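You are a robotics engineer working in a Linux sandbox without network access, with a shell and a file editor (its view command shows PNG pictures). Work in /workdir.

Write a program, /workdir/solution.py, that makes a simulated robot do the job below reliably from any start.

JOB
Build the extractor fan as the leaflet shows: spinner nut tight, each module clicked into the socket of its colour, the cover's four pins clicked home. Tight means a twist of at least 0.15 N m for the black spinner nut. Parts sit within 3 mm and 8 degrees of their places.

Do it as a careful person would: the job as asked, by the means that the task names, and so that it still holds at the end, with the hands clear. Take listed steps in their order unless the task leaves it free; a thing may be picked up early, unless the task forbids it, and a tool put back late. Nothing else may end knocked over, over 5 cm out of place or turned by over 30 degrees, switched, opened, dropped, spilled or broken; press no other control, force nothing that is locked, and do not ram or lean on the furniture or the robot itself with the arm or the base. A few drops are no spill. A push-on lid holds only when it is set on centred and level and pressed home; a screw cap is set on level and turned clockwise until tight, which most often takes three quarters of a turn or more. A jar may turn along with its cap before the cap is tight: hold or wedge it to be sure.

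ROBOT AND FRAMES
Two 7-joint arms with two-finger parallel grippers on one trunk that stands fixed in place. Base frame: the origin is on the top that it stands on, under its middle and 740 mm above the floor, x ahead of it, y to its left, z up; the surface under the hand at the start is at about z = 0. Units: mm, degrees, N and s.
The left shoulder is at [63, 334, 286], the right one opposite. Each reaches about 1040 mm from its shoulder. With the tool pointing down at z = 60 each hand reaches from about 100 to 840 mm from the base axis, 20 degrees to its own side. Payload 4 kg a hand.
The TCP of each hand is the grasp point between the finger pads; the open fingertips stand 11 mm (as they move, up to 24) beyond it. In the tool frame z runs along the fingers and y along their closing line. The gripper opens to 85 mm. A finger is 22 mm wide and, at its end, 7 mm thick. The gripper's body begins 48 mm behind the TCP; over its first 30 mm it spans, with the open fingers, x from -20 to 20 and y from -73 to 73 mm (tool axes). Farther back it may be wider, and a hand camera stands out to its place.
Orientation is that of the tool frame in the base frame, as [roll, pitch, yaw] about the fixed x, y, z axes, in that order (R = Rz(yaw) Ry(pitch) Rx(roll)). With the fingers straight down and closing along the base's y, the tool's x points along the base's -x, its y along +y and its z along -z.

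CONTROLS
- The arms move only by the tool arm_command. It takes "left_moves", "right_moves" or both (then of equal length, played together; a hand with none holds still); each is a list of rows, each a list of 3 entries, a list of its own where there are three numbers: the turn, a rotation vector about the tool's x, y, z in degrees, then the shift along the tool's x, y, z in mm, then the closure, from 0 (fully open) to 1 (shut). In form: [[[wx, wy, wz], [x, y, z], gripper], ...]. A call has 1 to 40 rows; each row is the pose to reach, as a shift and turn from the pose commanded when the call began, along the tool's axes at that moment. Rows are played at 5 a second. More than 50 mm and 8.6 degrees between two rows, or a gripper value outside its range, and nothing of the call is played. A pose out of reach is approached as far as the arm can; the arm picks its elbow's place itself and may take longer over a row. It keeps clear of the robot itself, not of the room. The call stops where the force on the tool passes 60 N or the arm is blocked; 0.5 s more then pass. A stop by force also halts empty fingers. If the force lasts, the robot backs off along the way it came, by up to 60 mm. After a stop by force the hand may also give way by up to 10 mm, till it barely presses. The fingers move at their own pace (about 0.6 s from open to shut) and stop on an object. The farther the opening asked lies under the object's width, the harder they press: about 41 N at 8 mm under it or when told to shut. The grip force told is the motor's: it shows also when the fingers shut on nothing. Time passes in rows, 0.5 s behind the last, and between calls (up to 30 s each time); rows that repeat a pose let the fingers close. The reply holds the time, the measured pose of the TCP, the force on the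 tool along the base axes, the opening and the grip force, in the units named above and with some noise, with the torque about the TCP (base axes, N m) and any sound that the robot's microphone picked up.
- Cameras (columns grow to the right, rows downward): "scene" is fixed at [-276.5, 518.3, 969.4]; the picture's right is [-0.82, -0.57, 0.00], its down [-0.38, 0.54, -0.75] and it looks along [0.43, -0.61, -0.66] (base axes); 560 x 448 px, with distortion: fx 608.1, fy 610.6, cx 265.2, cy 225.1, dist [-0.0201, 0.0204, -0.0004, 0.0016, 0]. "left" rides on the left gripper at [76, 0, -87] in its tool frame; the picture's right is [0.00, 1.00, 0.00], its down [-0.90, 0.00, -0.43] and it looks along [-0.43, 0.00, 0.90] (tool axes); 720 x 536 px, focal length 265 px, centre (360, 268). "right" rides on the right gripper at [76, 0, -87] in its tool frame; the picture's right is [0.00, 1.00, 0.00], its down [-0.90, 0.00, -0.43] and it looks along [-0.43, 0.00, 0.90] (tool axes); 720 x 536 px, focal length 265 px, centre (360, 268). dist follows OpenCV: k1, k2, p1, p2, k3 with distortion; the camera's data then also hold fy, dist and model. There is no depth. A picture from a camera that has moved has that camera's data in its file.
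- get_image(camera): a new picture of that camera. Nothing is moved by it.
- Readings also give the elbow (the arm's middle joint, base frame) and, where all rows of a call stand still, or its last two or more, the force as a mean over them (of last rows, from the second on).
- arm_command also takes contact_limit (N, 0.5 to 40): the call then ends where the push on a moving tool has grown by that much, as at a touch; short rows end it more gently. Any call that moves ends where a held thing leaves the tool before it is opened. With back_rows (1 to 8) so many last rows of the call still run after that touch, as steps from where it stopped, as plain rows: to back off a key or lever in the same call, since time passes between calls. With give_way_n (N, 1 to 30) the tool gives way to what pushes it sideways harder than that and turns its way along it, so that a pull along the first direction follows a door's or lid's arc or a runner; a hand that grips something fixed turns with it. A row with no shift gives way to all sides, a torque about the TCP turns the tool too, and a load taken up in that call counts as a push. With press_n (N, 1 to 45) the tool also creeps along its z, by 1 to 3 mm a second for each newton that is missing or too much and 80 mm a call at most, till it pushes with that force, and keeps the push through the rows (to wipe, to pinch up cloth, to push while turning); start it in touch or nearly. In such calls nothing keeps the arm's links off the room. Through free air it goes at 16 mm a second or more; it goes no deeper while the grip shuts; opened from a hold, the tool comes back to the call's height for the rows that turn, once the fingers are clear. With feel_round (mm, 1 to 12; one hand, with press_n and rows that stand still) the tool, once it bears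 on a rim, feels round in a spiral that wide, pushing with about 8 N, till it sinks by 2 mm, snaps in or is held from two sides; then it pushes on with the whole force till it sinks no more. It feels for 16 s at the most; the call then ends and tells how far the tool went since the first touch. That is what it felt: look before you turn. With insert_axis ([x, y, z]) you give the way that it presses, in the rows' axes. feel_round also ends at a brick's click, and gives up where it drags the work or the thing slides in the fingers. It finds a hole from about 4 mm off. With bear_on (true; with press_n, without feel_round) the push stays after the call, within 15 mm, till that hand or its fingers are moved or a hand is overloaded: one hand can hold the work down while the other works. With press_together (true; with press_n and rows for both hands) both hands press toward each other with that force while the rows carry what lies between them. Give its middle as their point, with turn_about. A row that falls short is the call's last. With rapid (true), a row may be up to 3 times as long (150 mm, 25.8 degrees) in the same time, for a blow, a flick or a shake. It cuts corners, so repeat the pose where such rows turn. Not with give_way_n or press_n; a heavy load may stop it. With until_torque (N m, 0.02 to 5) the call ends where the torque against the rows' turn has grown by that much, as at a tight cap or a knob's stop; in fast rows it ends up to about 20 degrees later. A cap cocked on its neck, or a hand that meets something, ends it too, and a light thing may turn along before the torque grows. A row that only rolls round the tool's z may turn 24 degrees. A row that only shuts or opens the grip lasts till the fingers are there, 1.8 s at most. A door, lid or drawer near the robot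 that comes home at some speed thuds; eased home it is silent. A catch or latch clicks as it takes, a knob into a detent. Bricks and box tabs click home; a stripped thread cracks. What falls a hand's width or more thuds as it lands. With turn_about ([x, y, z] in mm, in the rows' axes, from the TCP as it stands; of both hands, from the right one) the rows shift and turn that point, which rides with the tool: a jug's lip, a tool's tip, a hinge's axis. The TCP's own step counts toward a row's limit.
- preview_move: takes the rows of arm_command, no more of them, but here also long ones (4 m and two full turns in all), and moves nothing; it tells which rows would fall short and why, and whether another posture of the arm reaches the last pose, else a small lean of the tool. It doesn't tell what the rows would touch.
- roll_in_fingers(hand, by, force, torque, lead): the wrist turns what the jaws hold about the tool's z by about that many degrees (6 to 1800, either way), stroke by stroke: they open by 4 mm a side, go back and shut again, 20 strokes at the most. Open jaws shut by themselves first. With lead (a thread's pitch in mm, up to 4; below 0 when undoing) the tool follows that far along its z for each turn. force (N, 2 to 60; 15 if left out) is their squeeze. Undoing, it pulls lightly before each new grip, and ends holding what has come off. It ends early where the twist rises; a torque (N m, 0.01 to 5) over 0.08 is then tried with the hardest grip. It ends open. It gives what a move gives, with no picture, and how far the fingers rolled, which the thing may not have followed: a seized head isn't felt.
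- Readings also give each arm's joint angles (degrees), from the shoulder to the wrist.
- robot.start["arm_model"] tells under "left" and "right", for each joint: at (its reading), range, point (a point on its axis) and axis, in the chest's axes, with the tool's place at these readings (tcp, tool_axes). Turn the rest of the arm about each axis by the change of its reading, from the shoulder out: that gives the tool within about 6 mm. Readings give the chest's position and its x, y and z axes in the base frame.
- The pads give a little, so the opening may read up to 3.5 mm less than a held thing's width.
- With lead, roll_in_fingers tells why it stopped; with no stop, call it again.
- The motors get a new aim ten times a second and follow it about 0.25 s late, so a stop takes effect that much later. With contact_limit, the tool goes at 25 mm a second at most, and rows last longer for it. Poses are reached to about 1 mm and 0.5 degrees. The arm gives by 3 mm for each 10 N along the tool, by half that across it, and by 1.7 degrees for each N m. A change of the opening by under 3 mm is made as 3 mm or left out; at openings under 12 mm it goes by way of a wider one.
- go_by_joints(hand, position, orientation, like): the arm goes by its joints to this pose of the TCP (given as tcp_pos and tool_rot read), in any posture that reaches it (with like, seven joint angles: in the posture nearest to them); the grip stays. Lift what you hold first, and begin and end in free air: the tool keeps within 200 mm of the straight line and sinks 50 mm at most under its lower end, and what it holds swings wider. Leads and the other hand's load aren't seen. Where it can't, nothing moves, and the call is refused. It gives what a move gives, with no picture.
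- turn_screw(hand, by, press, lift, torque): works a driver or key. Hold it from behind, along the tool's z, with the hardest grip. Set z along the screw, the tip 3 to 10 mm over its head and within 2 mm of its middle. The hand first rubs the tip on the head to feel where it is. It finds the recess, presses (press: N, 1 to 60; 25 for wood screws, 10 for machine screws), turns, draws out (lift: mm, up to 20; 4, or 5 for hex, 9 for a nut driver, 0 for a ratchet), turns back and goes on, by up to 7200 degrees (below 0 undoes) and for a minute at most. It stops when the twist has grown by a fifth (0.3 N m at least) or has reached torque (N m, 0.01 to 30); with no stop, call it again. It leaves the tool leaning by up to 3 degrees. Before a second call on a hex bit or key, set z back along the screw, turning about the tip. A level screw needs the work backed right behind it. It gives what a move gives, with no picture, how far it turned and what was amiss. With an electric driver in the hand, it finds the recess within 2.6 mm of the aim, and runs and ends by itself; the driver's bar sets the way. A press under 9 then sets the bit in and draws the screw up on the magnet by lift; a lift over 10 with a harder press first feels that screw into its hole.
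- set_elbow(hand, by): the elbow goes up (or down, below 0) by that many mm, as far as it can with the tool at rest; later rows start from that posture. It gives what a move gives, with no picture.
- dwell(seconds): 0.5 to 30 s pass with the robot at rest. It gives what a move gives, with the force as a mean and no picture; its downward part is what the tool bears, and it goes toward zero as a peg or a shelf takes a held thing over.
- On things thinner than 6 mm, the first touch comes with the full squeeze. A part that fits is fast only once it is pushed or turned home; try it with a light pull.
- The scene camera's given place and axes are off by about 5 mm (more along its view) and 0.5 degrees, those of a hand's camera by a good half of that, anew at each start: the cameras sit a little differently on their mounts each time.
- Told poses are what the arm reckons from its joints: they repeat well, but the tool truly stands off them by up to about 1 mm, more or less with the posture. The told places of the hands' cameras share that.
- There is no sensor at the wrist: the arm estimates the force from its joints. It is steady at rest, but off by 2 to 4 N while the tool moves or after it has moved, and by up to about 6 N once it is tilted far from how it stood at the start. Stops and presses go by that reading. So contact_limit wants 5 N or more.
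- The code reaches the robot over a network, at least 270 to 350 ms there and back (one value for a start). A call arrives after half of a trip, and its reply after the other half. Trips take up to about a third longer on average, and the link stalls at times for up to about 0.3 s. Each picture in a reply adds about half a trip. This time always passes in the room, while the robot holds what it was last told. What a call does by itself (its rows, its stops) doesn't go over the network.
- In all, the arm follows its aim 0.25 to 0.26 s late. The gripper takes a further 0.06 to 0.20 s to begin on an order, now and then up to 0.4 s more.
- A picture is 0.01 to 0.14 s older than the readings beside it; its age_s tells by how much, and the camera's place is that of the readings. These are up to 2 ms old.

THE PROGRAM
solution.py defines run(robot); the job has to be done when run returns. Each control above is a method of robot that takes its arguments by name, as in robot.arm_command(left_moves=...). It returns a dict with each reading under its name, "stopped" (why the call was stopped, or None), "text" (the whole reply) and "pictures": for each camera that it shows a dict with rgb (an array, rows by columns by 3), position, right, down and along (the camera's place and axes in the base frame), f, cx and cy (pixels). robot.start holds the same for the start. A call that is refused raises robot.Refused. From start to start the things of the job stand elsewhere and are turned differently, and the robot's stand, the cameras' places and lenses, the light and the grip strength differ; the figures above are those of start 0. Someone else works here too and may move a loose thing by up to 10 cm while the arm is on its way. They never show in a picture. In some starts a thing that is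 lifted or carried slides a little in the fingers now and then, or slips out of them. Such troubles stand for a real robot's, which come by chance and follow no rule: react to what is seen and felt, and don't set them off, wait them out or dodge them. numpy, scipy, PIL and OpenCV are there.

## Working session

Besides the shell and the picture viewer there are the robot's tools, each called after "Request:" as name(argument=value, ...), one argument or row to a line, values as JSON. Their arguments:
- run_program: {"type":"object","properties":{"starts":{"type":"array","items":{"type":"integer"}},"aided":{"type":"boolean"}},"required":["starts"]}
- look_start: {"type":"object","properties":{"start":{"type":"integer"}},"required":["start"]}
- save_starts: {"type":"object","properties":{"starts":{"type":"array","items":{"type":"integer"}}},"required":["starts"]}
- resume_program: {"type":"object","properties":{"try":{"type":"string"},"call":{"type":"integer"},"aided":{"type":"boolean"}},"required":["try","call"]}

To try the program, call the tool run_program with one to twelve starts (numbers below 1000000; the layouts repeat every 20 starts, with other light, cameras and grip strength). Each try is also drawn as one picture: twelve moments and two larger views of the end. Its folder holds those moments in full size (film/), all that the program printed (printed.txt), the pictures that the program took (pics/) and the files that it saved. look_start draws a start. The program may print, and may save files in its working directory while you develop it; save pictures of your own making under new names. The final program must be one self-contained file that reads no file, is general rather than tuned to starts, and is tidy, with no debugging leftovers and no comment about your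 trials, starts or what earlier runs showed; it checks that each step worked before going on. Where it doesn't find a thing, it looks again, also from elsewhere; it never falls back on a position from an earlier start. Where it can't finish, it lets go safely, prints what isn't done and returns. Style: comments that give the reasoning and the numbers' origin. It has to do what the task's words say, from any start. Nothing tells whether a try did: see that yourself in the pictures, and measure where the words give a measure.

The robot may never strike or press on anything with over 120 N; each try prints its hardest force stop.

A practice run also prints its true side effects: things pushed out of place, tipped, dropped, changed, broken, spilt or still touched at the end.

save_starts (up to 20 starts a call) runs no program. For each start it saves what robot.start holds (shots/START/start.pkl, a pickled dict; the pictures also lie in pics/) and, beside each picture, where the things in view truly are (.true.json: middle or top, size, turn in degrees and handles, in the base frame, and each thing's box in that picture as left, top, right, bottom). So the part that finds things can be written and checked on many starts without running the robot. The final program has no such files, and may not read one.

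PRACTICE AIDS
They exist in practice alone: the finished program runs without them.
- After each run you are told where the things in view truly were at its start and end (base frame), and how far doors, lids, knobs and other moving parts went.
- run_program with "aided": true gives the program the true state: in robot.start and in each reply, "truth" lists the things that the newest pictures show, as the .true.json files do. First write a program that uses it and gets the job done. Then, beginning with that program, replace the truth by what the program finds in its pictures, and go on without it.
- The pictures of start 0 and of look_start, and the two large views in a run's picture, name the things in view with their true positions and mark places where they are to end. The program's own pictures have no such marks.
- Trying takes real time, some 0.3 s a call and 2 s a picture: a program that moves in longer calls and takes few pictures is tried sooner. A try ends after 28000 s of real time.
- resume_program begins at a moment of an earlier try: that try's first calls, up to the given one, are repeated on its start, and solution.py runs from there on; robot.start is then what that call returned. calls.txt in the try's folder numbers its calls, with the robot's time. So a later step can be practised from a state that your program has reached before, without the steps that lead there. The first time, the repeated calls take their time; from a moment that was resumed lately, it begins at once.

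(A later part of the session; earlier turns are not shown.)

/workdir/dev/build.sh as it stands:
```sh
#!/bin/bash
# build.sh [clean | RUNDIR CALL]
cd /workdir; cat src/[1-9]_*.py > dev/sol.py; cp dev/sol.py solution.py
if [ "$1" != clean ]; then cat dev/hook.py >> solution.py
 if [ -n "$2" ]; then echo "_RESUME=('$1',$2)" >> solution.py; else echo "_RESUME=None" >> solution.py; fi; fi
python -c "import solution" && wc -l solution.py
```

Request:
run_program(
  starts=[331,700,701,702,703,704],
)

```text
start 331: the program ran to its end; ended at 1379 s after 596 calls; force stops 0; side effects: none; picture: runs/062_start331/film.png
truly, at the start (base frame, mm): fan motor middle [415.0, -10.0, 42.0], turned -90.0 degrees; fan impeller middle [227.0, 60.0, 21.0], turned -90.0 degrees; louvred fan cover middle [331.0, -420.0, 38.0], turned -90.0 degrees; black spinner nut middle [415.0, -90.0, 17.0], turned -90.0 degrees; blue timer module middle [195.0, -28.0, 22.0], turned -90.0 degrees; green humidity module middle [195.0, -84.0, 22.0], turned -90.0 degrees; orange terminal module middle [245.0, -28.0, 22.0], turned -90.0 degrees; red fuse module middle [245.0, -84.0, 22.0], turned -90.0 degrees; grey push pin middle [201.0, -355.0, 25.0], turned -90.0 degrees; grey push pin middle [201.0, -400.0, 25.0], turned -90.0 degrees; grey push pin middle [201.0, -445.0, 25.0], turned -90.0 degrees; grey push pin middle [201.0, -490.0, 25.0], turned -90.0 degrees; extractor fan leaflet middle [585.0, -136.0, 133.0], turned -89.0 degrees; yellow t-shirt middle [410.0, -669.0, 39.0], its own corners (two of the hem, then the upper outer ends) [[406.0, -750.0, 6.0], [388.0, -674.0, 5.0], [508.0, -651.0, 5.0], [338.0, -730.0, 7.0]], the middle of its top edge [462.0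, -576.0, 6.0], 17% lying open; shallow washing basket middle [420.0, -678.0, 43.0], turned -89.0 degrees; fan housing middle [265.0, -210.0, 49.0], turned -90.0 degrees
truly, at the end (base frame, mm): fan impeller middle [266.0, -211.0, 57.0], turned -93.0 degrees; louvred fan cover middle [266.0, -211.0, 79.0], turned -91.0 degrees; orange terminal module middle [209.0, -154.0, 66.0], turned -92.0 degrees; grey push pin middle [200.0, -210.0, 90.0], turned -49.0 degrees; grey push pin middle [332.0, -213.0, 90.0], turned -29.0 degrees; grey push pin middle [268.0, -145.0, 90.0], turned -2.0 degrees; grey push pin middle [265.0, -277.0, 90.0], turned -45.0 degrees; yellow t-shirt middle [410.0, -669.0, 39.0], its own corners (two of the hem, then the upper outer ends) [[406.0, -750.0, 6.0], [388.0, -674.0, 5.0], [508.0, -651.0, 5.0], [338.0, -730.0, 7.0]], the middle of its top edge [462.0, -576.0, 6.0], 17% lying open; folded green t-shirt middle [456.0, 265.0, 40.0], turned -89.0 degrees; shallow washing basket middle [420.0, -678.0, 43.0], turned -89.0 degrees; folded blue t-shirt middle [454.0, 257.0, 19.0], turned -91.0 degrees; linen board middle [455.0, 258.0, 5.0], turned -90.0 degrees; extractor fan leaflet middle [585.0, -136.0, 133.0], turned -89.0 degrees
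forced False
[115] nut: the nut slipped out of the fingers
[143] nut: the nut has to be turned over first
[354] cover: the cover slipped out of the fingers
[508] pin 2: the pin 2 is no longer where it was seen
[596] The fan is built.
[596] real 2805 cpu 52 fitted 12

start 700: the program ran to its end; ended at 917 s after 380 calls; force stops 0; side effects: none; picture: runs/062_start700/film.png
truly, at the start (base frame, mm): fan motor middle [415.0, -10.0, 42.0], turned -90.0 degrees; fan impeller middle [227.0, 60.0, 21.0], turned -90.0 degrees; louvred fan cover middle [331.0, -420.0, 38.0], turned -90.0 degrees; black spinner nut middle [415.0, -90.0, 17.0], turned -90.0 degrees; blue timer module middle [195.0, -28.0, 22.0], turned -90.0 degrees; green humidity module middle [195.0, -84.0, 22.0], turned -90.0 degrees; orange terminal module middle [245.0, -28.0, 22.0], turned -90.0 degrees; red fuse module middle [245.0, -84.0, 22.0], turned -90.0 degrees; grey push pin middle [201.0, -355.0, 25.0], turned -90.0 degrees; grey push pin middle [201.0, -400.0, 25.0], turned -90.0 degrees; grey push pin middle [201.0, -445.0, 25.0], turned -90.0 degrees; grey push pin middle [201.0, -490.0, 25.0], turned -90.0 degrees; yellow t-shirt middle [445.0, -669.0, 39.0], its own corners (two of the hem, then the upper outer ends) [[440.0, -750.0, 6.0], [422.0, -674.0, 5.0], [543.0, -653.0, 5.0], [372.0, -730.0, 7.0]], the middle of its top edge [498.0, -577.0, 6.0], 17% lying open; shallow washing basket middle [455.0, -678.0, 43.0], turned -90.0 degrees; extractor fan leaflet middle [579.0, -182.0, 133.0], turned -92.0 degrees; fan housing middle [265.0, -210.0, 49.0], turned -90.0 degrees
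truly, at the end (base frame, mm): fan impeller middle [265.0, -211.0, 57.0], turned -97.0 degrees; louvred fan cover middle [265.0, -211.0, 79.0], turned -96.0 degrees; black spinner nut middle [265.0, -211.0, 77.0], turned -130.0 degrees; green humidity module middle [317.0, -274.0, 66.0], turned -96.0 degrees; grey push pin middle [258.0, -277.0, 90.0], turned -37.0 degrees; grey push pin middle [331.0, -219.0, 90.0], turned -38.0 degrees; grey push pin middle [272.0, -146.0, 90.0], turned -7.0 degrees; grey push pin middle [200.0, -204.0, 90.0], turned -23.0 degrees; yellow t-shirt middle [445.0, -669.0, 39.0], its own corners (two of the hem, then the upper outer ends) [[440.0, -750.0, 6.0], [422.0, -674.0, 5.0], [543.0, -653.0, 5.0], [372.0, -730.0, 7.0]], the middle of its top edge [498.0, -577.0, 6.0], 17% lying open; folded green t-shirt middle [456.0, 265.0, 40.0], turned -89.0 degrees; shallow washing basket middle [455.0, -678.0, 43.0], turned -90.0 degrees; folded blue t-shirt middle [454.0, 257.0, 19.0], turned -91.0 degrees; linen board middle [455.0, 258.0, 5.0], turned -90.0 degrees
forced True
[380] The fan is built.
[380] real 2020 cpu 18 fitted 12

start 701: the program ran to its end; ended at 1051 s after 428 calls; force stops 0; side effects: none; picture: runs/062_start701/film.png
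truly, at the start (base frame, mm): fan motor middle [415.0, -10.0, 42.0], turned -90.0 degrees; fan impeller middle [227.0, 60.0, 21.0], turned -90.0 degrees; louvred fan cover middle [331.0, -420.0, 38.0], turned -90.0 degrees; black spinner nut middle [415.0, -90.0, 17.0], turned -90.0 degrees; blue timer module middle [195.0, -28.0, 22.0], turned -90.0 degrees; green humidity module middle [195.0, -84.0, 22.0], turned -90.0 degrees; orange terminal module middle [245.0, -28.0, 22.0], turned -90.0 degrees; red fuse module middle [245.0, -84.0, 22.0], turned -90.0 degrees; grey push pin middle [201.0, -355.0, 25.0], turned -90.0 degrees; grey push pin middle [201.0, -400.0, 25.0], turned -90.0 degrees; grey push pin middle [201.0, -445.0, 25.0], turned -90.0 degrees; grey push pin middle [201.0, -490.0, 25.0], turned -90.0 degrees; yellow t-shirt middle [450.0, -667.0, 39.0], its own corners (two of the hem, then the upper outer ends) [[444.0, -748.0, 6.0], [427.0, -672.0, 5.0], [549.0, -653.0, 5.0], [376.0, -727.0, 7.0]], the middle of its top edge [504.0, -576.0, 6.0], 17% lying open; shallow washing basket middle [460.0, -676.0, 43.0], turned -91.0 degrees; extractor fan leaflet middle [578.0, -234.0, 133.0], turned -89.0 degrees; fan housing middle [265.0, -210.0, 49.0], turned -90.0 degrees
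truly, at the end (base frame, mm): fan impeller middle [266.0, -211.0, 57.0], turned -91.0 degrees; louvred fan cover middle [266.0, -211.0, 79.0], turned -93.0 degrees; black spinner nut middle [266.0, -211.0, 77.0], turned -129.0 degrees; blue timer module middle [327.0, -159.0, 66.0], turned -92.0 degrees; grey push pin middle [270.0, -146.0, 90.0], turned -31.0 degrees; grey push pin middle [332.0, -215.0, 90.0], turned -33.0 degrees; grey push pin middle [200.0, -208.0, 90.0], turned -6.0 degrees; grey push pin middle [263.0, -277.0, 90.0], turned -43.0 degrees; yellow t-shirt middle [450.0, -667.0, 39.0], its own corners (two of the hem, then the upper outer ends) [[444.0, -748.0, 6.0], [427.0, -672.0, 5.0], [549.0, -653.0, 5.0], [376.0, -727.0, 7.0]], the middle of its top edge [504.0, -576.0, 6.0], 17% lying open; folded green t-shirt middle [456.0, 265.0, 40.0], turned -89.0 degrees; shallow washing basket middle [460.0, -676.0, 43.0], turned -91.0 degrees; folded blue t-shirt middle [454.0, 257.0, 19.0], turned -91.0 degrees; linen board middle [455.0, 258.0, 5.0], turned -90.0 degrees
forced True
[46] motor: the motor slipped out of the fingers
[69] motor: the motor is no longer where it was seen
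[428] The fan is built.
[428] real 2272 cpu 34 fitted 12

start 702: the program ran to its end; ended at 903 s after 372 calls; force stops 0; side effects: none; picture: runs/062_start702/film.png
truly, at the start (base frame, mm): fan motor middle [415.0, -10.0, 42.0], turned -90.0 degrees; fan impeller middle [227.0, 60.0, 21.0], turned -90.0 degrees; louvred fan cover middle [331.0, -420.0, 38.0], turned -90.0 degrees; black spinner nut middle [415.0, -90.0, 17.0], turned -90.0 degrees; blue timer module middle [195.0, -28.0, 22.0], turned -90.0 degrees; green humidity module middle [195.0, -84.0, 22.0], turned -90.0 degrees; orange terminal module middle [245.0, -28.0, 22.0], turned -90.0 degrees; red fuse module middle [245.0, -84.0, 22.0], turned -90.0 degrees; grey push pin middle [201.0, -355.0, 25.0], turned -90.0 degrees; grey push pin middle [201.0, -400.0, 25.0], turned -90.0 degrees; grey push pin middle [201.0, -445.0, 25.0], turned -90.0 degrees; grey push pin middle [201.0, -490.0, 25.0], turned -90.0 degrees; yellow t-shirt middle [492.0, -659.0, 39.0], its own corners (two of the hem, then the upper outer ends) [[489.0, -740.0, 6.0], [470.0, -664.0, 5.0], [590.0, -640.0, 5.0], [421.0, -721.0, 7.0]], the middle of its top edge [543.0, -565.0, 6.0], 17% lying open; extractor fan leaflet middle [574.0, -193.0, 133.0], turned -89.0 degrees; shallow washing basket middle [502.0, -667.0, 43.0], turned -89.0 degrees; fan housing middle [265.0, -210.0, 49.0], turned -90.0 degrees
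truly, at the end (base frame, mm): fan impeller middle [266.0, -212.0, 57.0], turned -95.0 degrees; louvred fan cover middle [266.0, -211.0, 79.0], turned -95.0 degrees; black spinner nut middle [265.0, -211.0, 77.0], turned -131.0 degrees; green humidity module middle [319.0, -272.0, 66.0], turned -94.0 degrees; grey push pin middle [271.0, -145.0, 90.0], turned -35.0 degrees; grey push pin middle [200.0, -206.0, 90.0], turned -49.0 degrees; grey push pin middle [332.0, -217.0, 90.0], turned -20.0 degrees; grey push pin middle [261.0, -277.0, 90.0], turned -49.0 degrees; folded green t-shirt middle [456.0, 265.0, 40.0], turned -89.0 degrees; yellow t-shirt middle [492.0, -659.0, 39.0], its own corners (two of the hem, then the upper outer ends) [[489.0, -740.0, 6.0], [470.0, -664.0, 5.0], [590.0, -640.0, 5.0], [421.0, -721.0, 7.0]], the middle of its top edge [543.0, -565.0, 6.0], 17% lying open; folded blue t-shirt middle [454.0, 257.0, 19.0], turned -91.0 degrees; shallow washing basket middle [502.0, -667.0, 43.0], turned -89.0 degrees; linen board middle [455.0, 258.0, 5.0], turned -90.0 degrees
forced True
[163] green module: the green module is no longer where it was seen
[372] The fan is built.
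[372] real 1917 cpu 19 fitted 12

start 703: the program ran to its end; ended at 905 s after 371 calls; force stops 0; side effects: none; picture: runs/062_start703/film.png
truly, at the start (base frame, mm): fan motor middle [415.0, -10.0, 42.0], turned -90.0 degrees; fan impeller middle [227.0, 60.0, 21.0], turned -90.0 degrees; louvred fan cover middle [331.0, -420.0, 38.0], turned -90.0 degrees; black spinner nut middle [415.0, -90.0, 17.0], turned -90.0 degrees; blue timer module middle [195.0, -28.0, 22.0], turned -90.0 degrees; green humidity module middle [195.0, -84.0, 22.0], turned -90.0 degrees; orange terminal module middle [245.0, -28.0, 22.0], turned -90.0 degrees; red fuse module middle [245.0, -84.0, 22.0], turned -90.0 degrees; grey push pin middle [201.0, -355.0, 25.0], turned -90.0 degrees; grey push pin middle [201.0, -400.0, 25.0], turned -90.0 degrees; grey push pin middle [201.0, -445.0, 25.0], turned -90.0 degrees; grey push pin middle [201.0, -490.0, 25.0], turned -90.0 degrees; yellow t-shirt middle [414.0, -656.0, 39.0], its own corners (two of the hem, then the upper outer ends) [[409.0, -737.0, 6.0], [391.0, -661.0, 5.0], [512.0, -639.0, 5.0], [341.0, -717.0, 7.0]], the middle of its top edge [466.0, -563.0, 6.0], 17% lying open; shallow washing basket middle [424.0, -665.0, 43.0], turned -90.0 degrees; extractor fan leaflet middle [579.0, -131.0, 133.0], turned -88.0 degrees; folded green t-shirt middle [456.0, 265.0, 40.0], turned -89.0 degrees
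truly, at the end (base frame, mm): fan impeller middle [267.0, -211.0, 57.0], turned -93.0 degrees; louvred fan cover middle [266.0, -211.0, 79.0], turned -94.0 degrees; black spinner nut middle [266.0, -211.0, 77.0], turned -134.0 degrees; green humidity module middle [320.0, -271.0, 66.0], turned -93.0 degrees; orange terminal module middle [211.0, -152.0, 66.0], turned -94.0 degrees; grey push pin middle [200.0, -207.0, 90.0], turned -49.0 degrees; grey push pin middle [332.0, -216.0, 90.0], turned -33.0 degrees; grey push pin middle [262.0, -277.0, 90.0], turned -36.0 degrees; grey push pin middle [270.0, -146.0, 90.0], turned -23.0 degrees; yellow t-shirt middle [414.0, -656.0, 39.0], its own corners (two of the hem, then the upper outer ends) [[409.0, -737.0, 6.0], [391.0, -661.0, 5.0], [512.0, -639.0, 5.0], [341.0, -717.0, 7.0]], the middle of its top edge [466.0, -563.0, 6.0], 17% lying open; folded green t-shirt middle [456.0, 265.0, 40.0], turned -89.0 degrees; shallow washing basket middle [424.0, -665.0, 43.0], turned -90.0 degrees; folded blue t-shirt middle [454.0, 257.0, 19.0], turned -91.0 degrees; linen board middle [455.0, 258.0, 5.0], turned -90.0 degrees; extractor fan leaflet middle [579.0, -131.0, 133.0], turned -88.0 degrees
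forced True
[371] The fan is built.
[371] real 1894 cpu 18 fitted 12

start 704: the program ran to its end; ended at 930 s after 376 calls; force stops 0; side effects: none; picture: runs/062_start704/film.png
truly, at the start (base frame, mm): fan motor middle [415.0, -10.0, 42.0], turned -90.0 degrees; fan impeller middle [227.0, 60.0, 21.0], turned -90.0 degrees; louvred fan cover middle [331.0, -420.0, 38.0], turned -90.0 degrees; black spinner nut middle [415.0, -90.0, 17.0], turned -90.0 degrees; blue timer module middle [195.0, -28.0, 22.0], turned -90.0 degrees; green humidity module middle [195.0, -84.0, 22.0], turned -90.0 degrees; orange terminal module middle [245.0, -28.0, 22.0], turned -90.0 degrees; red fuse module middle [245.0, -84.0, 22.0], turned -90.0 degrees; grey push pin middle [201.0, -355.0, 25.0], turned -90.0 degrees; grey push pin middle [201.0, -400.0, 25.0], turned -90.0 degrees; grey push pin middle [201.0, -445.0, 25.0], turned -90.0 degrees; grey push pin middle [201.0, -490.0, 25.0], turned -90.0 degrees; yellow t-shirt middle [489.0, -667.0, 39.0], its own corners (two of the hem, then the upper outer ends) [[482.0, -747.0, 6.0], [466.0, -671.0, 5.0], [587.0, -652.0, 5.0], [414.0, -726.0, 7.0]], the middle of its top edge [543.0, -575.0, 6.0], 17% lying open; extractor fan leaflet middle [580.0, -253.0, 133.0], turned -93.0 degrees; shallow washing basket middle [498.0, -676.0, 43.0], turned -91.0 degrees; fan housing middle [265.0, -210.0, 49.0], turned -90.0 degrees
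truly, at the end (base frame, mm): fan impeller middle [265.0, -211.0, 57.0], turned -90.0 degrees; louvred fan cover middle [266.0, -211.0, 79.0], turned -92.0 degrees; black spinner nut middle [266.0, -211.0, 77.0], turned -130.0 degrees; blue timer module middle [326.0, -158.0, 66.0], turned -92.0 degrees; orange terminal module middle [210.0, -153.0, 66.0], turned -93.0 degrees; grey push pin middle [332.0, -214.0, 90.0], turned -32.0 degrees; grey push pin middle [200.0, -208.0, 90.0], turned -46.0 degrees; grey push pin middle [269.0, -145.0, 90.0], turned 43.0 degrees; grey push pin middle [263.0, -277.0, 90.0], turned -52.0 degrees; folded green t-shirt middle [456.0, 265.0, 40.0], turned -89.0 degrees; yellow t-shirt middle [489.0, -667.0, 39.0], its own corners (two of the hem, then the upper outer ends) [[482.0, -747.0, 6.0], [466.0, -671.0, 5.0], [587.0, -652.0, 5.0], [414.0, -726.0, 7.0]], the middle of its top edge [543.0, -575.0, 6.0], 17% lying open; folded blue t-shirt middle [454.0, 257.0, 19.0], turned -91.0 degrees; shallow washing basket middle [498.0, -676.0, 43.0], turned -91.0 degrees; linen board middle [455.0, 258.0, 5.0], turned -90.0 degrees
forced True
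[376] The fan is built.
[376] real 2016 cpu 18 fitted 12
```

```bash
cd /workdir; for s in 331 700 701 702 703 704; do echo == $s; grep -c "run_down" runs/062_start$s/log.txt; grep -E "run_down" runs/062_start$s/log.txt | cut -c1-110 | head -9 | awk '{print $1,$3,$4,$5,$6,$7,$8,$9}' | sed -n '1,9p' | tr '\n' ';' | cut -c1-600; echo; grep -E "tighten" runs/062_start$s/log.txt | grep -o "twist[^;]*" | tail -2; echo "pushes: $(grep -c 'lower<push' runs/062_start$s/log.txt) snaps: $(grep -c snap runs/062_start$s/log.txt)"; done
```

```text
== 331
4
#188 l roll<run_down<bring [265.4, -206.6, 105.7] y-85 w38.3;#189 l roll<run_down<bring [265.4, -207.4, 112.4] y95 w0.0;#190 l open_to<run_down<bring [265.3, -207.4, 112.6] y95 w43.5;#191 l move<rise<run_down [265.6, -207.6, 157.4] y95 w43.5;

twist at the wrist rose to the torque asked for
twist at the wrist rose to the torque asked for
pushes: 12 snaps: 8
== 700
7
#90 l open_to<let_go<run_down [264.1, -201.2, 103.3] y105 w39.1;#92 l move<travel<run_down [267.4, -207.8, 122.5] y111 w39.1;#93 l move<run_down<bring [267.2, -207.9, 102.5] y111 w39.1;#94 l roll<run_down<bring [266.3, -207.6, 99.9] y-80 w38.4;#95 l roll<run_down<bring [265.9, -208.8, 97.8] y-26 w38.4;#96 l open_to<run_down<bring [265.9, -208.8, 97.8] y-26 w44.3;#97 l move<rise<run_down [265.5, -208.9, 143.2] y-26 w44.3;

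twist at the wrist rose to the torque asked for
twist at the wrist rose to the torque asked for
pushes: 16 snaps: 8
== 701
7
#148 l open_to<let_go<run_down [262.6, -201.7, 102.1] y105 w39.2;#150 l move<travel<run_down [264.4, -208.4, 119.9] y111 w39.2;#151 l move<run_down<bring [264.5, -208.9, 100.4] y111 w39.2;#152 l roll<run_down<bring [264.1, -209.0, 97.2] y-80 w38.9;#153 l roll<run_down<bring [264.8, -208.9, 95.1] y-27 w38.9;#154 l open_to<run_down<bring [264.8, -208.9, 95.1] y-27 w43.5;#155 l move<rise<run_down [264.6, -209.5, 140.1] y-27 w43.5;

twist at the wrist rose to the torque asked for
twist at the wrist rose to the torque asked for
pushes: 20 snaps: 8
== 702
7
#87 l open_to<let_go<run_down [263.6, -202.6, 103.6] y105 w39.3;#89 l move<travel<run_down [265.4, -210.2, 122.6] y111 w39.3;#90 l move<run_down<bring [264.5, -210.1, 102.1] y111 w39.3;#91 l roll<run_down<bring [266.2, -210.2, 100.4] y-80 w38.9;#92 l roll<run_down<bring [266.7, -209.3, 100.6] y-26 w38.4;#93 l open_to<run_down<bring [266.7, -209.3, 100.5] y-26 w44.3;#94 l move<rise<run_down [265.7, -209.0, 145.1] y-26 w44.3;

twist at the wrist rose to the torque asked for
twist at the wrist rose to the torque asked for
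pushes: 14 snaps: 8
== 703
7
#84 l open_to<let_go<run_down [264.6, -202.3, 104.9] y105 w39.6;#86 l move<travel<run_down [265.7, -210.8, 122.8] y111 w40.0;#87 l move<run_down<bring [266.3, -210.8, 102.2] y111 w39.6;#88 l roll<run_down<bring [265.5, -208.9, 98.7] y-79 w38.7;#89 l roll<run_down<bring [265.8, -208.8, 96.0] y-26 w38.7;#90 l open_to<run_down<bring [265.8, -208.8, 95.9] y-26 w44.0;#91 l move<rise<run_down [265.7, -208.6, 140.7] y-26 w44.0;

twist at the wrist rose to the torque asked for
twist at the wrist rose to the torque asked for
pushes: 14 snaps: 8
== 704
7
#91 l open_to<let_go<run_down [263.2, -202.3, 102.2] y105 w39.3;#93 l move<travel<run_down [265.1, -209.3, 121.2] y111 w39.3;#94 l move<run_down<bring [265.3, -209.3, 101.3] y111 w39.3;#95 l roll<run_down<bring [264.9, -209.7, 99.8] y-80 w38.7;#96 l roll<run_down<bring [265.4, -208.6, 96.8] y-27 w38.7;#97 l open_to<run_down<bring [265.4, -208.6, 96.7] y-27 w43.6;#98 l move<rise<run_down [265.2, -208.5, 142.6] y-27 w43.6;

twist at the wrist rose to the torque asked for
twist at the wrist rose to the torque asked for
pushes: 14 snaps: 8
```

View /workdir/runs/062_start331/film.png

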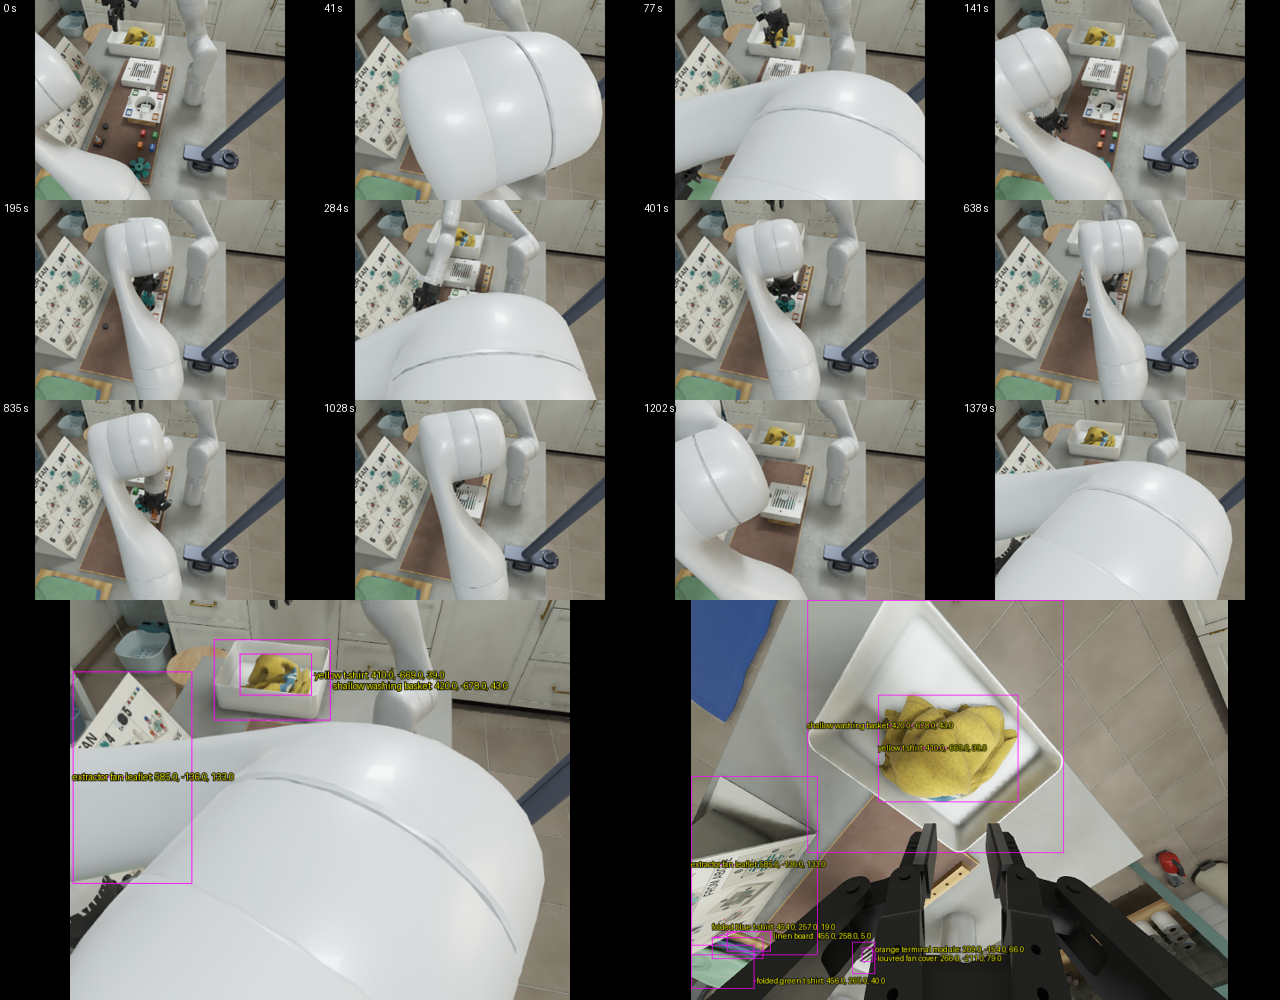

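```bash
cd /workdir; awk '/^#17[0-9] /{p=1} /^#235 /{p=0} p' runs/062_start331/log.txt | sed 's/ q\[[^]]*\]//' | cut -c1-260
```

```text
#170 370.6 l raise_elbow<travel<look_at [388.4, 546.6, 279.6] y-147 w0.0 F[-2.5, -2.9, -0.2]  left hand out of reach, approached as far as the arm can: row 1
#171 374.6 l move<travel<look_at [306.0, 22.9, 149.8] y129 w0.0 F[-2.5, -0.2, -0.7]  
#173 377.7 r move<travel<make_way [390.1, -621.3, 279.9] y138 w40.0 F[-1.2, 1.1, -0.2]  
#174 379.9 l move<travel<take [331.9, -9.7, 147.0] y166 w40.0 F[-4.5, -0.3, 0.1]  
#175 384.2 l lower<travel<take [332.2, -9.6, 63.6] y166 w40.0 F[-1.3, -2.2, 1.0] 12 
   fit take NUT n176 sup 1.00 shown 1.00 at [329.4  -8.3  10.1] yaw -134.4 tilt 1.9 moved [-1.5  1.6  1.2]
   fit take NUT n176 sup 1.00 shown 1.00 at [329.4  -8.3  10.1] yaw -134.4 tilt 1.9 moved [-0.1  0.  -0. ]
#177 386.1 l move<take<bring [329.8, -7.8, 56.6] y166 w40.0 F[-1.7, -0.9, 0.6]  
#178 388.1 l lower<take<bring [330.1, -8.1, 36.6] y166 w40.0 F[-3.4, -2.9, -0.1] 7 
#179 389.8 l open_to<take<bring [330.0, -7.9, 36.6] y166 w25.1 F[-3.3, -2.8, 0.0]  
#180 391.6 l move<take<bring [330.0, -8.4, 58.7] y166 w25.1 F[-1.3, 0.1, -1.5]  
#181 395.3 l move<travel<set_in [265.4, -212.4, 149.8] y105 w25.1 F[-2.8, 0.2, -0.5]  
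#182 397.5 l lower<travel<set_in [265.1, -212.1, 119.6] y105 w25.1 F[-2.0, -0.6, 2.5] 12 
   fit fitted NUT n183 sup 0.87 shown 0.71 at [ 264.6 -212.7   93.1] yaw -195.5 tilt 0.1 moved [-0.6 -0.3  0. ]
   fit fitted NUT n183 sup 0.87 shown 0.71 at [ 264.6 -212.7   93. ] yaw -195.5 tilt 0.1 moved [-0.6 -0.2 -0. ]
   fit fitted NUT n183 sup 0.88 shown 0.72 at [ 264.7 -213.2   94. ] yaw -195.5 tilt 0.5 moved [-0.5 -0.7  0.9]
   fit track HOUSING n183 sup 0.98 shown 0.70 at [ 264.  -210.    54.7] yaw 0.3 tilt 0.0 moved [-1.5  1.2  1. ]
#184 399.6 l move<set_in<bring [264.6, -210.5, 113.1] y105 w25.1 F[-3.5, -2.9, -0.6]  
   fit fitted NUT n185 sup 0.83 shown 0.76 at [ 264.1 -211.1   86.6] yaw -195.0 tilt 0.1 moved [0. 0. 0.]
   fit fitted NUT n185 sup 0.82 shown 0.76 at [ 264.1 -211.2   86.9] yaw -195.0 tilt 0.1 moved [ 0.  -0.1  0.3]
   fit fitted NUT n185 sup 0.75 shown 0.78 at [ 264.2 -211.8   88.4] yaw -195.0 tilt 0.8 moved [ 0.2 -0.7  1.8]
   fit track HOUSING n185 sup 0.97 shown 0.70 at [ 263.9 -209.7   54.5] yaw 0.3 tilt 0.0 moved [-0.1  0.3 -0.1]
#186 401.5 l move<set_in<bring [264.6, -210.1, 110.5] y105 w25.1 F[-3.3, -1.6, 0.5]  
#187 403.6 l lower<set_in<bring [264.7, -209.9, 104.0] y105 w25.7 F[-2.7, -0.7, 2.2] 7 stopped in row 6 (left hand): touch
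#188 466.2 l roll<run_down<bring [265.4, -206.6, 105.7] y-85 w38.3 F[-2.9, -0.5, -0.2]  fingers rolled: 910.0 strokes: 6
#189 510.9 l roll<run_down<bring [265.4, -207.4, 112.4] y95 w0.0 F[-3.3, -0.4, -0.9]  fingers rolled: 360.0 strokes: 3 stopped: the grip shut on nothing
#190 512.5 l open_to<run_down<bring [265.3, -207.4, 112.6] y95 w43.5 F[-3.4, -0.9, -1.7]  
#191 514.5 l move<rise<run_down [265.6, -207.6, 157.4] y95 w43.5 F[-3.9, -0.4, -0.6]  
#193 517.5 l move<travel<look_at [256.7, -192.8, 195.9] y110 w43.5 F[-1.9, -1.5, -1.1]  
   fit track HOUSING n194 sup 0.97 shown 1.00 at [ 264.7 -209.5   54.5] yaw -0.8 tilt 0.0 moved [ 0.8  0.3 -0. ]
   fit inspect NUT n194 sup 0.94 shown 0.87 at [ 264.8 -208.5   72.2] yaw 1.1 tilt 1.0 moved [1.  2.2 0.4]
   fit inspect IMPELLER n194 sup 0.92 shown 0.90 at [ 265.2 -209.7   48.6] yaw 3.9 tilt 1.2 moved [1.6 1.3 0.1]
#195 520.3 l move<travel<true_up [264.0, -210.1, 124.7] y111 w47.5 F[-3.0, -2.6, 0.0]  
#196 523.3 l lower<true_up<fasten_nut [264.6, -209.7, 84.1] y111 w47.5 F[-3.5, -1.5, 1.6] 7 
#197 524.9 l open_to<true_up<fasten_nut [264.7, -209.7, 84.5] y111 w32.1 F[-3.8, -1.2, 1.2]  
#198 526.1 l move<true_up<fasten_nut [264.9, -209.7, 84.5] y106 w32.1 F[-2.7, -0.4, 0.3]  
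#199 527.5 l open_to<true_up<fasten_nut [264.8, -209.8, 84.5] y106 w47.5 F[-2.8, -0.3, 0.4]  
#200 529.5 l move<rise<true_up [264.4, -209.8, 128.8] y106 w47.5 F[-1.7, -1.6, -1.7]  
#201 534.4 l move<travel<over_nut [264.9, -210.7, 167.7] y-123 w43.5 F[-3.3, -0.2, -3.4]  
#202 538.0 r move<travel<hold_housing [266.8, -319.0, 135.1] y94 w35.9 F[-0.3, 2.9, 2.3]  
   fit track HOUSING n203 sup 0.96 shown 0.89 at [ 267.  -211.1   53.1] yaw -2.2 tilt 0.0 moved [ 2.3 -1.7 -1.4]
#204 540.6 r move<hold_housing<over_nut [265.1, -296.2, 102.6] y93 w35.9 F[1.1, 1.3, 1.1]  
#205 542.4 r move<hold_housing<over_nut [265.2, -284.9, 86.2] y93 w35.9 F[1.6, 0.9, 0.9]  
#206 544.0 r open_to<hold_housing<over_nut [265.3, -285.0, 86.3] y93 w14.0 F[2.0, 0.6, 1.4]  
   fit track HOUSING n207 sup 0.99 shown 1.00 at [ 265.3 -209.8   54.7] yaw -0.0 tilt 0.0 moved [-1.7  1.4  1.6]
#208 546.7 l move<over_nut<__enter__ [264.5, -210.8, 117.8] y-123 w43.5 F[-4.0, -0.3, 0.1]  
#209 548.5 l move<tighten<fasten_nut [265.1, -210.4, 99.0] y-123 w43.5 F[-3.5, 0.4, 0.7]  
#210 556.0 l roll<tighten<fasten_nut [265.3, -210.4, 98.9] y167 w38.9 F[-3.5, -2.9, -0.9]  fingers rolled: 70.0 strokes: 2
#211 558.8 l move<tighten<fasten_nut [265.2, -210.8, 97.6] y-123 w38.9 F[-2.7, -1.6, -0.3]  
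#212 566.2 l roll<tighten<fasten_nut [265.6, -209.5, 97.8] y167 w38.9 F[-3.0, -1.7, -0.7]  fingers rolled: 70.0 strokes: 2
#213 569.2 l move<tighten<fasten_nut [264.8, -211.2, 97.5] y-123 w38.9 F[-3.5, -0.9, -1.1]  
#214 576.6 l roll<tighten<fasten_nut [264.3, -209.8, 97.8] y167 w38.9 F[-3.0, -1.8, -1.3]  fingers rolled: 70.0 strokes: 2
#215 579.4 l move<tighten<fasten_nut [265.9, -210.8, 97.9] y-124 w38.9 F[-3.2, -2.0, -0.3]  
#216 586.8 l roll<tighten<fasten_nut [265.2, -210.0, 98.0] y167 w38.9 F[-2.0, -0.7, 0.0]  fingers rolled: 70.0 strokes: 2
#217 589.6 l move<tighten<fasten_nut [265.3, -211.0, 96.9] y-123 w38.9 F[-2.4, -0.7, -0.2]  
#218 597.1 l roll<tighten<fasten_nut [265.1, -210.5, 97.0] y167 w38.9 F[-3.5, 0.2, -1.4]  fingers rolled: 70.0 strokes: 2
#219 599.9 l move<tighten<fasten_nut [264.8, -210.7, 97.9] y-123 w38.9 F[-3.7, 0.1, -1.4]  
#220 607.3 l roll<tighten<fasten_nut [264.8, -209.7, 97.7] y166 w38.9 F[-3.2, -1.5, -2.0]  fingers rolled: 70.0 strokes: 2
#221 610.1 l move<tighten<fasten_nut [265.5, -211.0, 97.8] y-123 w38.9 F[-3.6, -0.8, -0.1]  
#222 617.5 l roll<tighten<fasten_nut [264.8, -209.8, 97.8] y167 w38.9 F[-4.8, -1.2, -1.4]  fingers rolled: 70.0 strokes: 2
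#223 620.4 l move<tighten<fasten_nut [264.7, -211.2, 97.8] y-123 w38.9 F[-1.9, -3.8, -0.6]  
#224 627.8 l roll<tighten<fasten_nut [264.7, -210.5, 97.8] y167 w38.9 F[-3.1, -1.6, -1.1]  fingers rolled: 70.0 strokes: 2
#225 630.6 l move<tighten<fasten_nut [265.5, -210.0, 97.9] y-123 w38.9 F[-2.6, -1.7, -1.4]  
#226 638.0 l roll<tighten<fasten_nut [265.1, -209.5, 97.7] y167 w38.3 F[-2.1, 0.1, -1.4]  fingers rolled: 70.0 strokes: 2
#227 640.8 l move<tighten<fasten_nut [265.1, -210.4, 97.3] y-123 w38.3 F[-2.7, -2.1, -1.2]  
#228 648.5 l roll<tighten<fasten_nut [264.9, -209.6, 97.3] y166 w38.3 F[-1.8, -2.1, -0.6]  fingers rolled: 70.0 strokes: 2
#229 652.1 l move<tighten<fasten_nut [265.6, -210.7, 97.4] y-123 w38.3 F[-3.7, -1.3, -1.0]  
#230 660.3 l roll<tighten<fasten_nut [264.3, -210.8, 97.6] y167 w38.3 F[-2.5, -0.9, -0.3]  fingers rolled: 70.0 strokes: 2
#231 663.1 l move<tighten<fasten_nut [265.8, -210.3, 98.0] y-123 w38.3 F[-3.3, -2.9, -1.3]  
#232 670.5 l roll<tighten<fasten_nut [265.3, -209.6, 97.7] y166 w38.3 F[-4.2, -1.9, -0.9]  fingers rolled: 70.0 strokes: 2
#233 673.3 l move<tighten<fasten_nut [265.6, -212.0, 98.2] y-123 w38.3 F[-5.1, -0.7, -1.4]  
#234 680.7 l roll<tighten<fasten_nut [264.7, -209.9, 98.3] y167 w38.3 F[-2.9, -2.1, -2.3]  fingers rolled: 70.0 strokes: 2
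```

```bash
cd /workdir; awk '/^#235 /{p=1} /red module/{if(p)exit} p' runs/062_start331/log.txt | sed 's/ q\[[^]]*\]//' | grep -E "roll|inspect|track|nut" | cut -c1-200 | tail -12; grep -E "inspect|not in|fitted$" runs/062_start331/log.txt | cut -c1-120 | tail -14; dev/build.sh clean; awk 'length>110' solution.py; grep -nE "pickle|truth|open\(|imread|_run|start [0-9]" solution.py; python -m pyflakes solution.py 2>&1 | head; cp solution.py dev/final_063.py; cp -r src dev/src_063
```

```text
#235 683.5 l move<tighten<fasten_nut [265.3, -211.3, 98.0] y-123 w38.3 F[-3.0, -2.5, -1.1]  
#236 697.2 l roll<tighten<fasten_nut [264.6, -210.8, 97.6] y-158 w38.3 F[-4.8, -1.5, -1.2]  fingers rolled: 29.0 strokes: 2 stopped: the twist at the wrist rose to the torque asked for
#237 699.2 l move<tighten<fasten_nut [265.1, -210.8, 97.8] y-123 w38.3 F[-3.8, 1.0, -0.5]  
#238 713.0 l roll<tighten<fasten_nut [265.3, -210.1, 97.8] y-161 w38.3 F[-4.1, -1.3, -0.7]  fingers rolled: 30.0 strokes: 2 stopped: the twist at the wrist rose to the torque asked for
#239 714.4 l open_to<over_nut<__exit__ [265.3, -210.1, 97.8] y-161 w44.3 F[-4.1, -1.3, -0.5]  
#240 716.4 l move<rise<over_nut [264.8, -209.8, 142.9] y-161 w44.3 F[-4.2, -1.7, -1.8]  
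#241 717.8 r open_to<withdraw<over_nut [265.1, -285.0, 86.2] y93 w34.3 F[0.8, 2.5, -0.5]  
#242 720.2 r move<withdraw<over_nut [266.8, -321.8, 133.8] y93 w34.3 F[-0.4, 2.2, -1.4]  
   fit track HOUSING n246 sup 0.97 shown 1.00 at [ 265.6 -209.8   54.7] yaw -0.5 tilt 0.0 moved [ 0.3 -0.   0. ]
   fit inspect NUT n246 sup 0.93 shown 0.94 at [ 265.3 -209.9   70.7] yaw 0.6 tilt 1.4 moved [0.2 0.8 0. ]
   fit inspect IMPELLER n246 sup 0.94 shown 0.90 at [ 265.6 -210.1   47.7] yaw -1.8 tilt 0.6 moved [ 0.6  0.9 -0.9]
nut: fitted
   fit inspect IMPELLER n194 sup 0.92 shown 0.90 at [ 265.2 -209.7   48.6] yaw 3.9 tilt 1.2 moved [1.6 1.3 0.1]
   fit inspect NUT n246 sup 0.93 shown 0.94 at [ 265.3 -209.9   70.7] yaw 0.6 tilt 1.4 moved [0.2 0.8 0. ]
   fit inspect IMPELLER n246 sup 0.94 shown 0.90 at [ 265.6 -210.1   47.7] yaw -1.8 tilt 0.6 moved [ 0.6  0.9 -0.9]
nut: fitted
red module: fitted
green module: fitted
orange module: fitted
blue module: fitted
   fit inspect COVER n396 sup 0.88 shown 0.90 at [ 265.9 -212.4   50.3] yaw -181.3 tilt 0.1 moved [-0.2 -0.4  0.5]
cover: fitted
pin 1: fitted
pin 2: fitted
pin 3: fitted
pin 4: fitted
1570 solution.py
python3.13: No module named pyflakes
```

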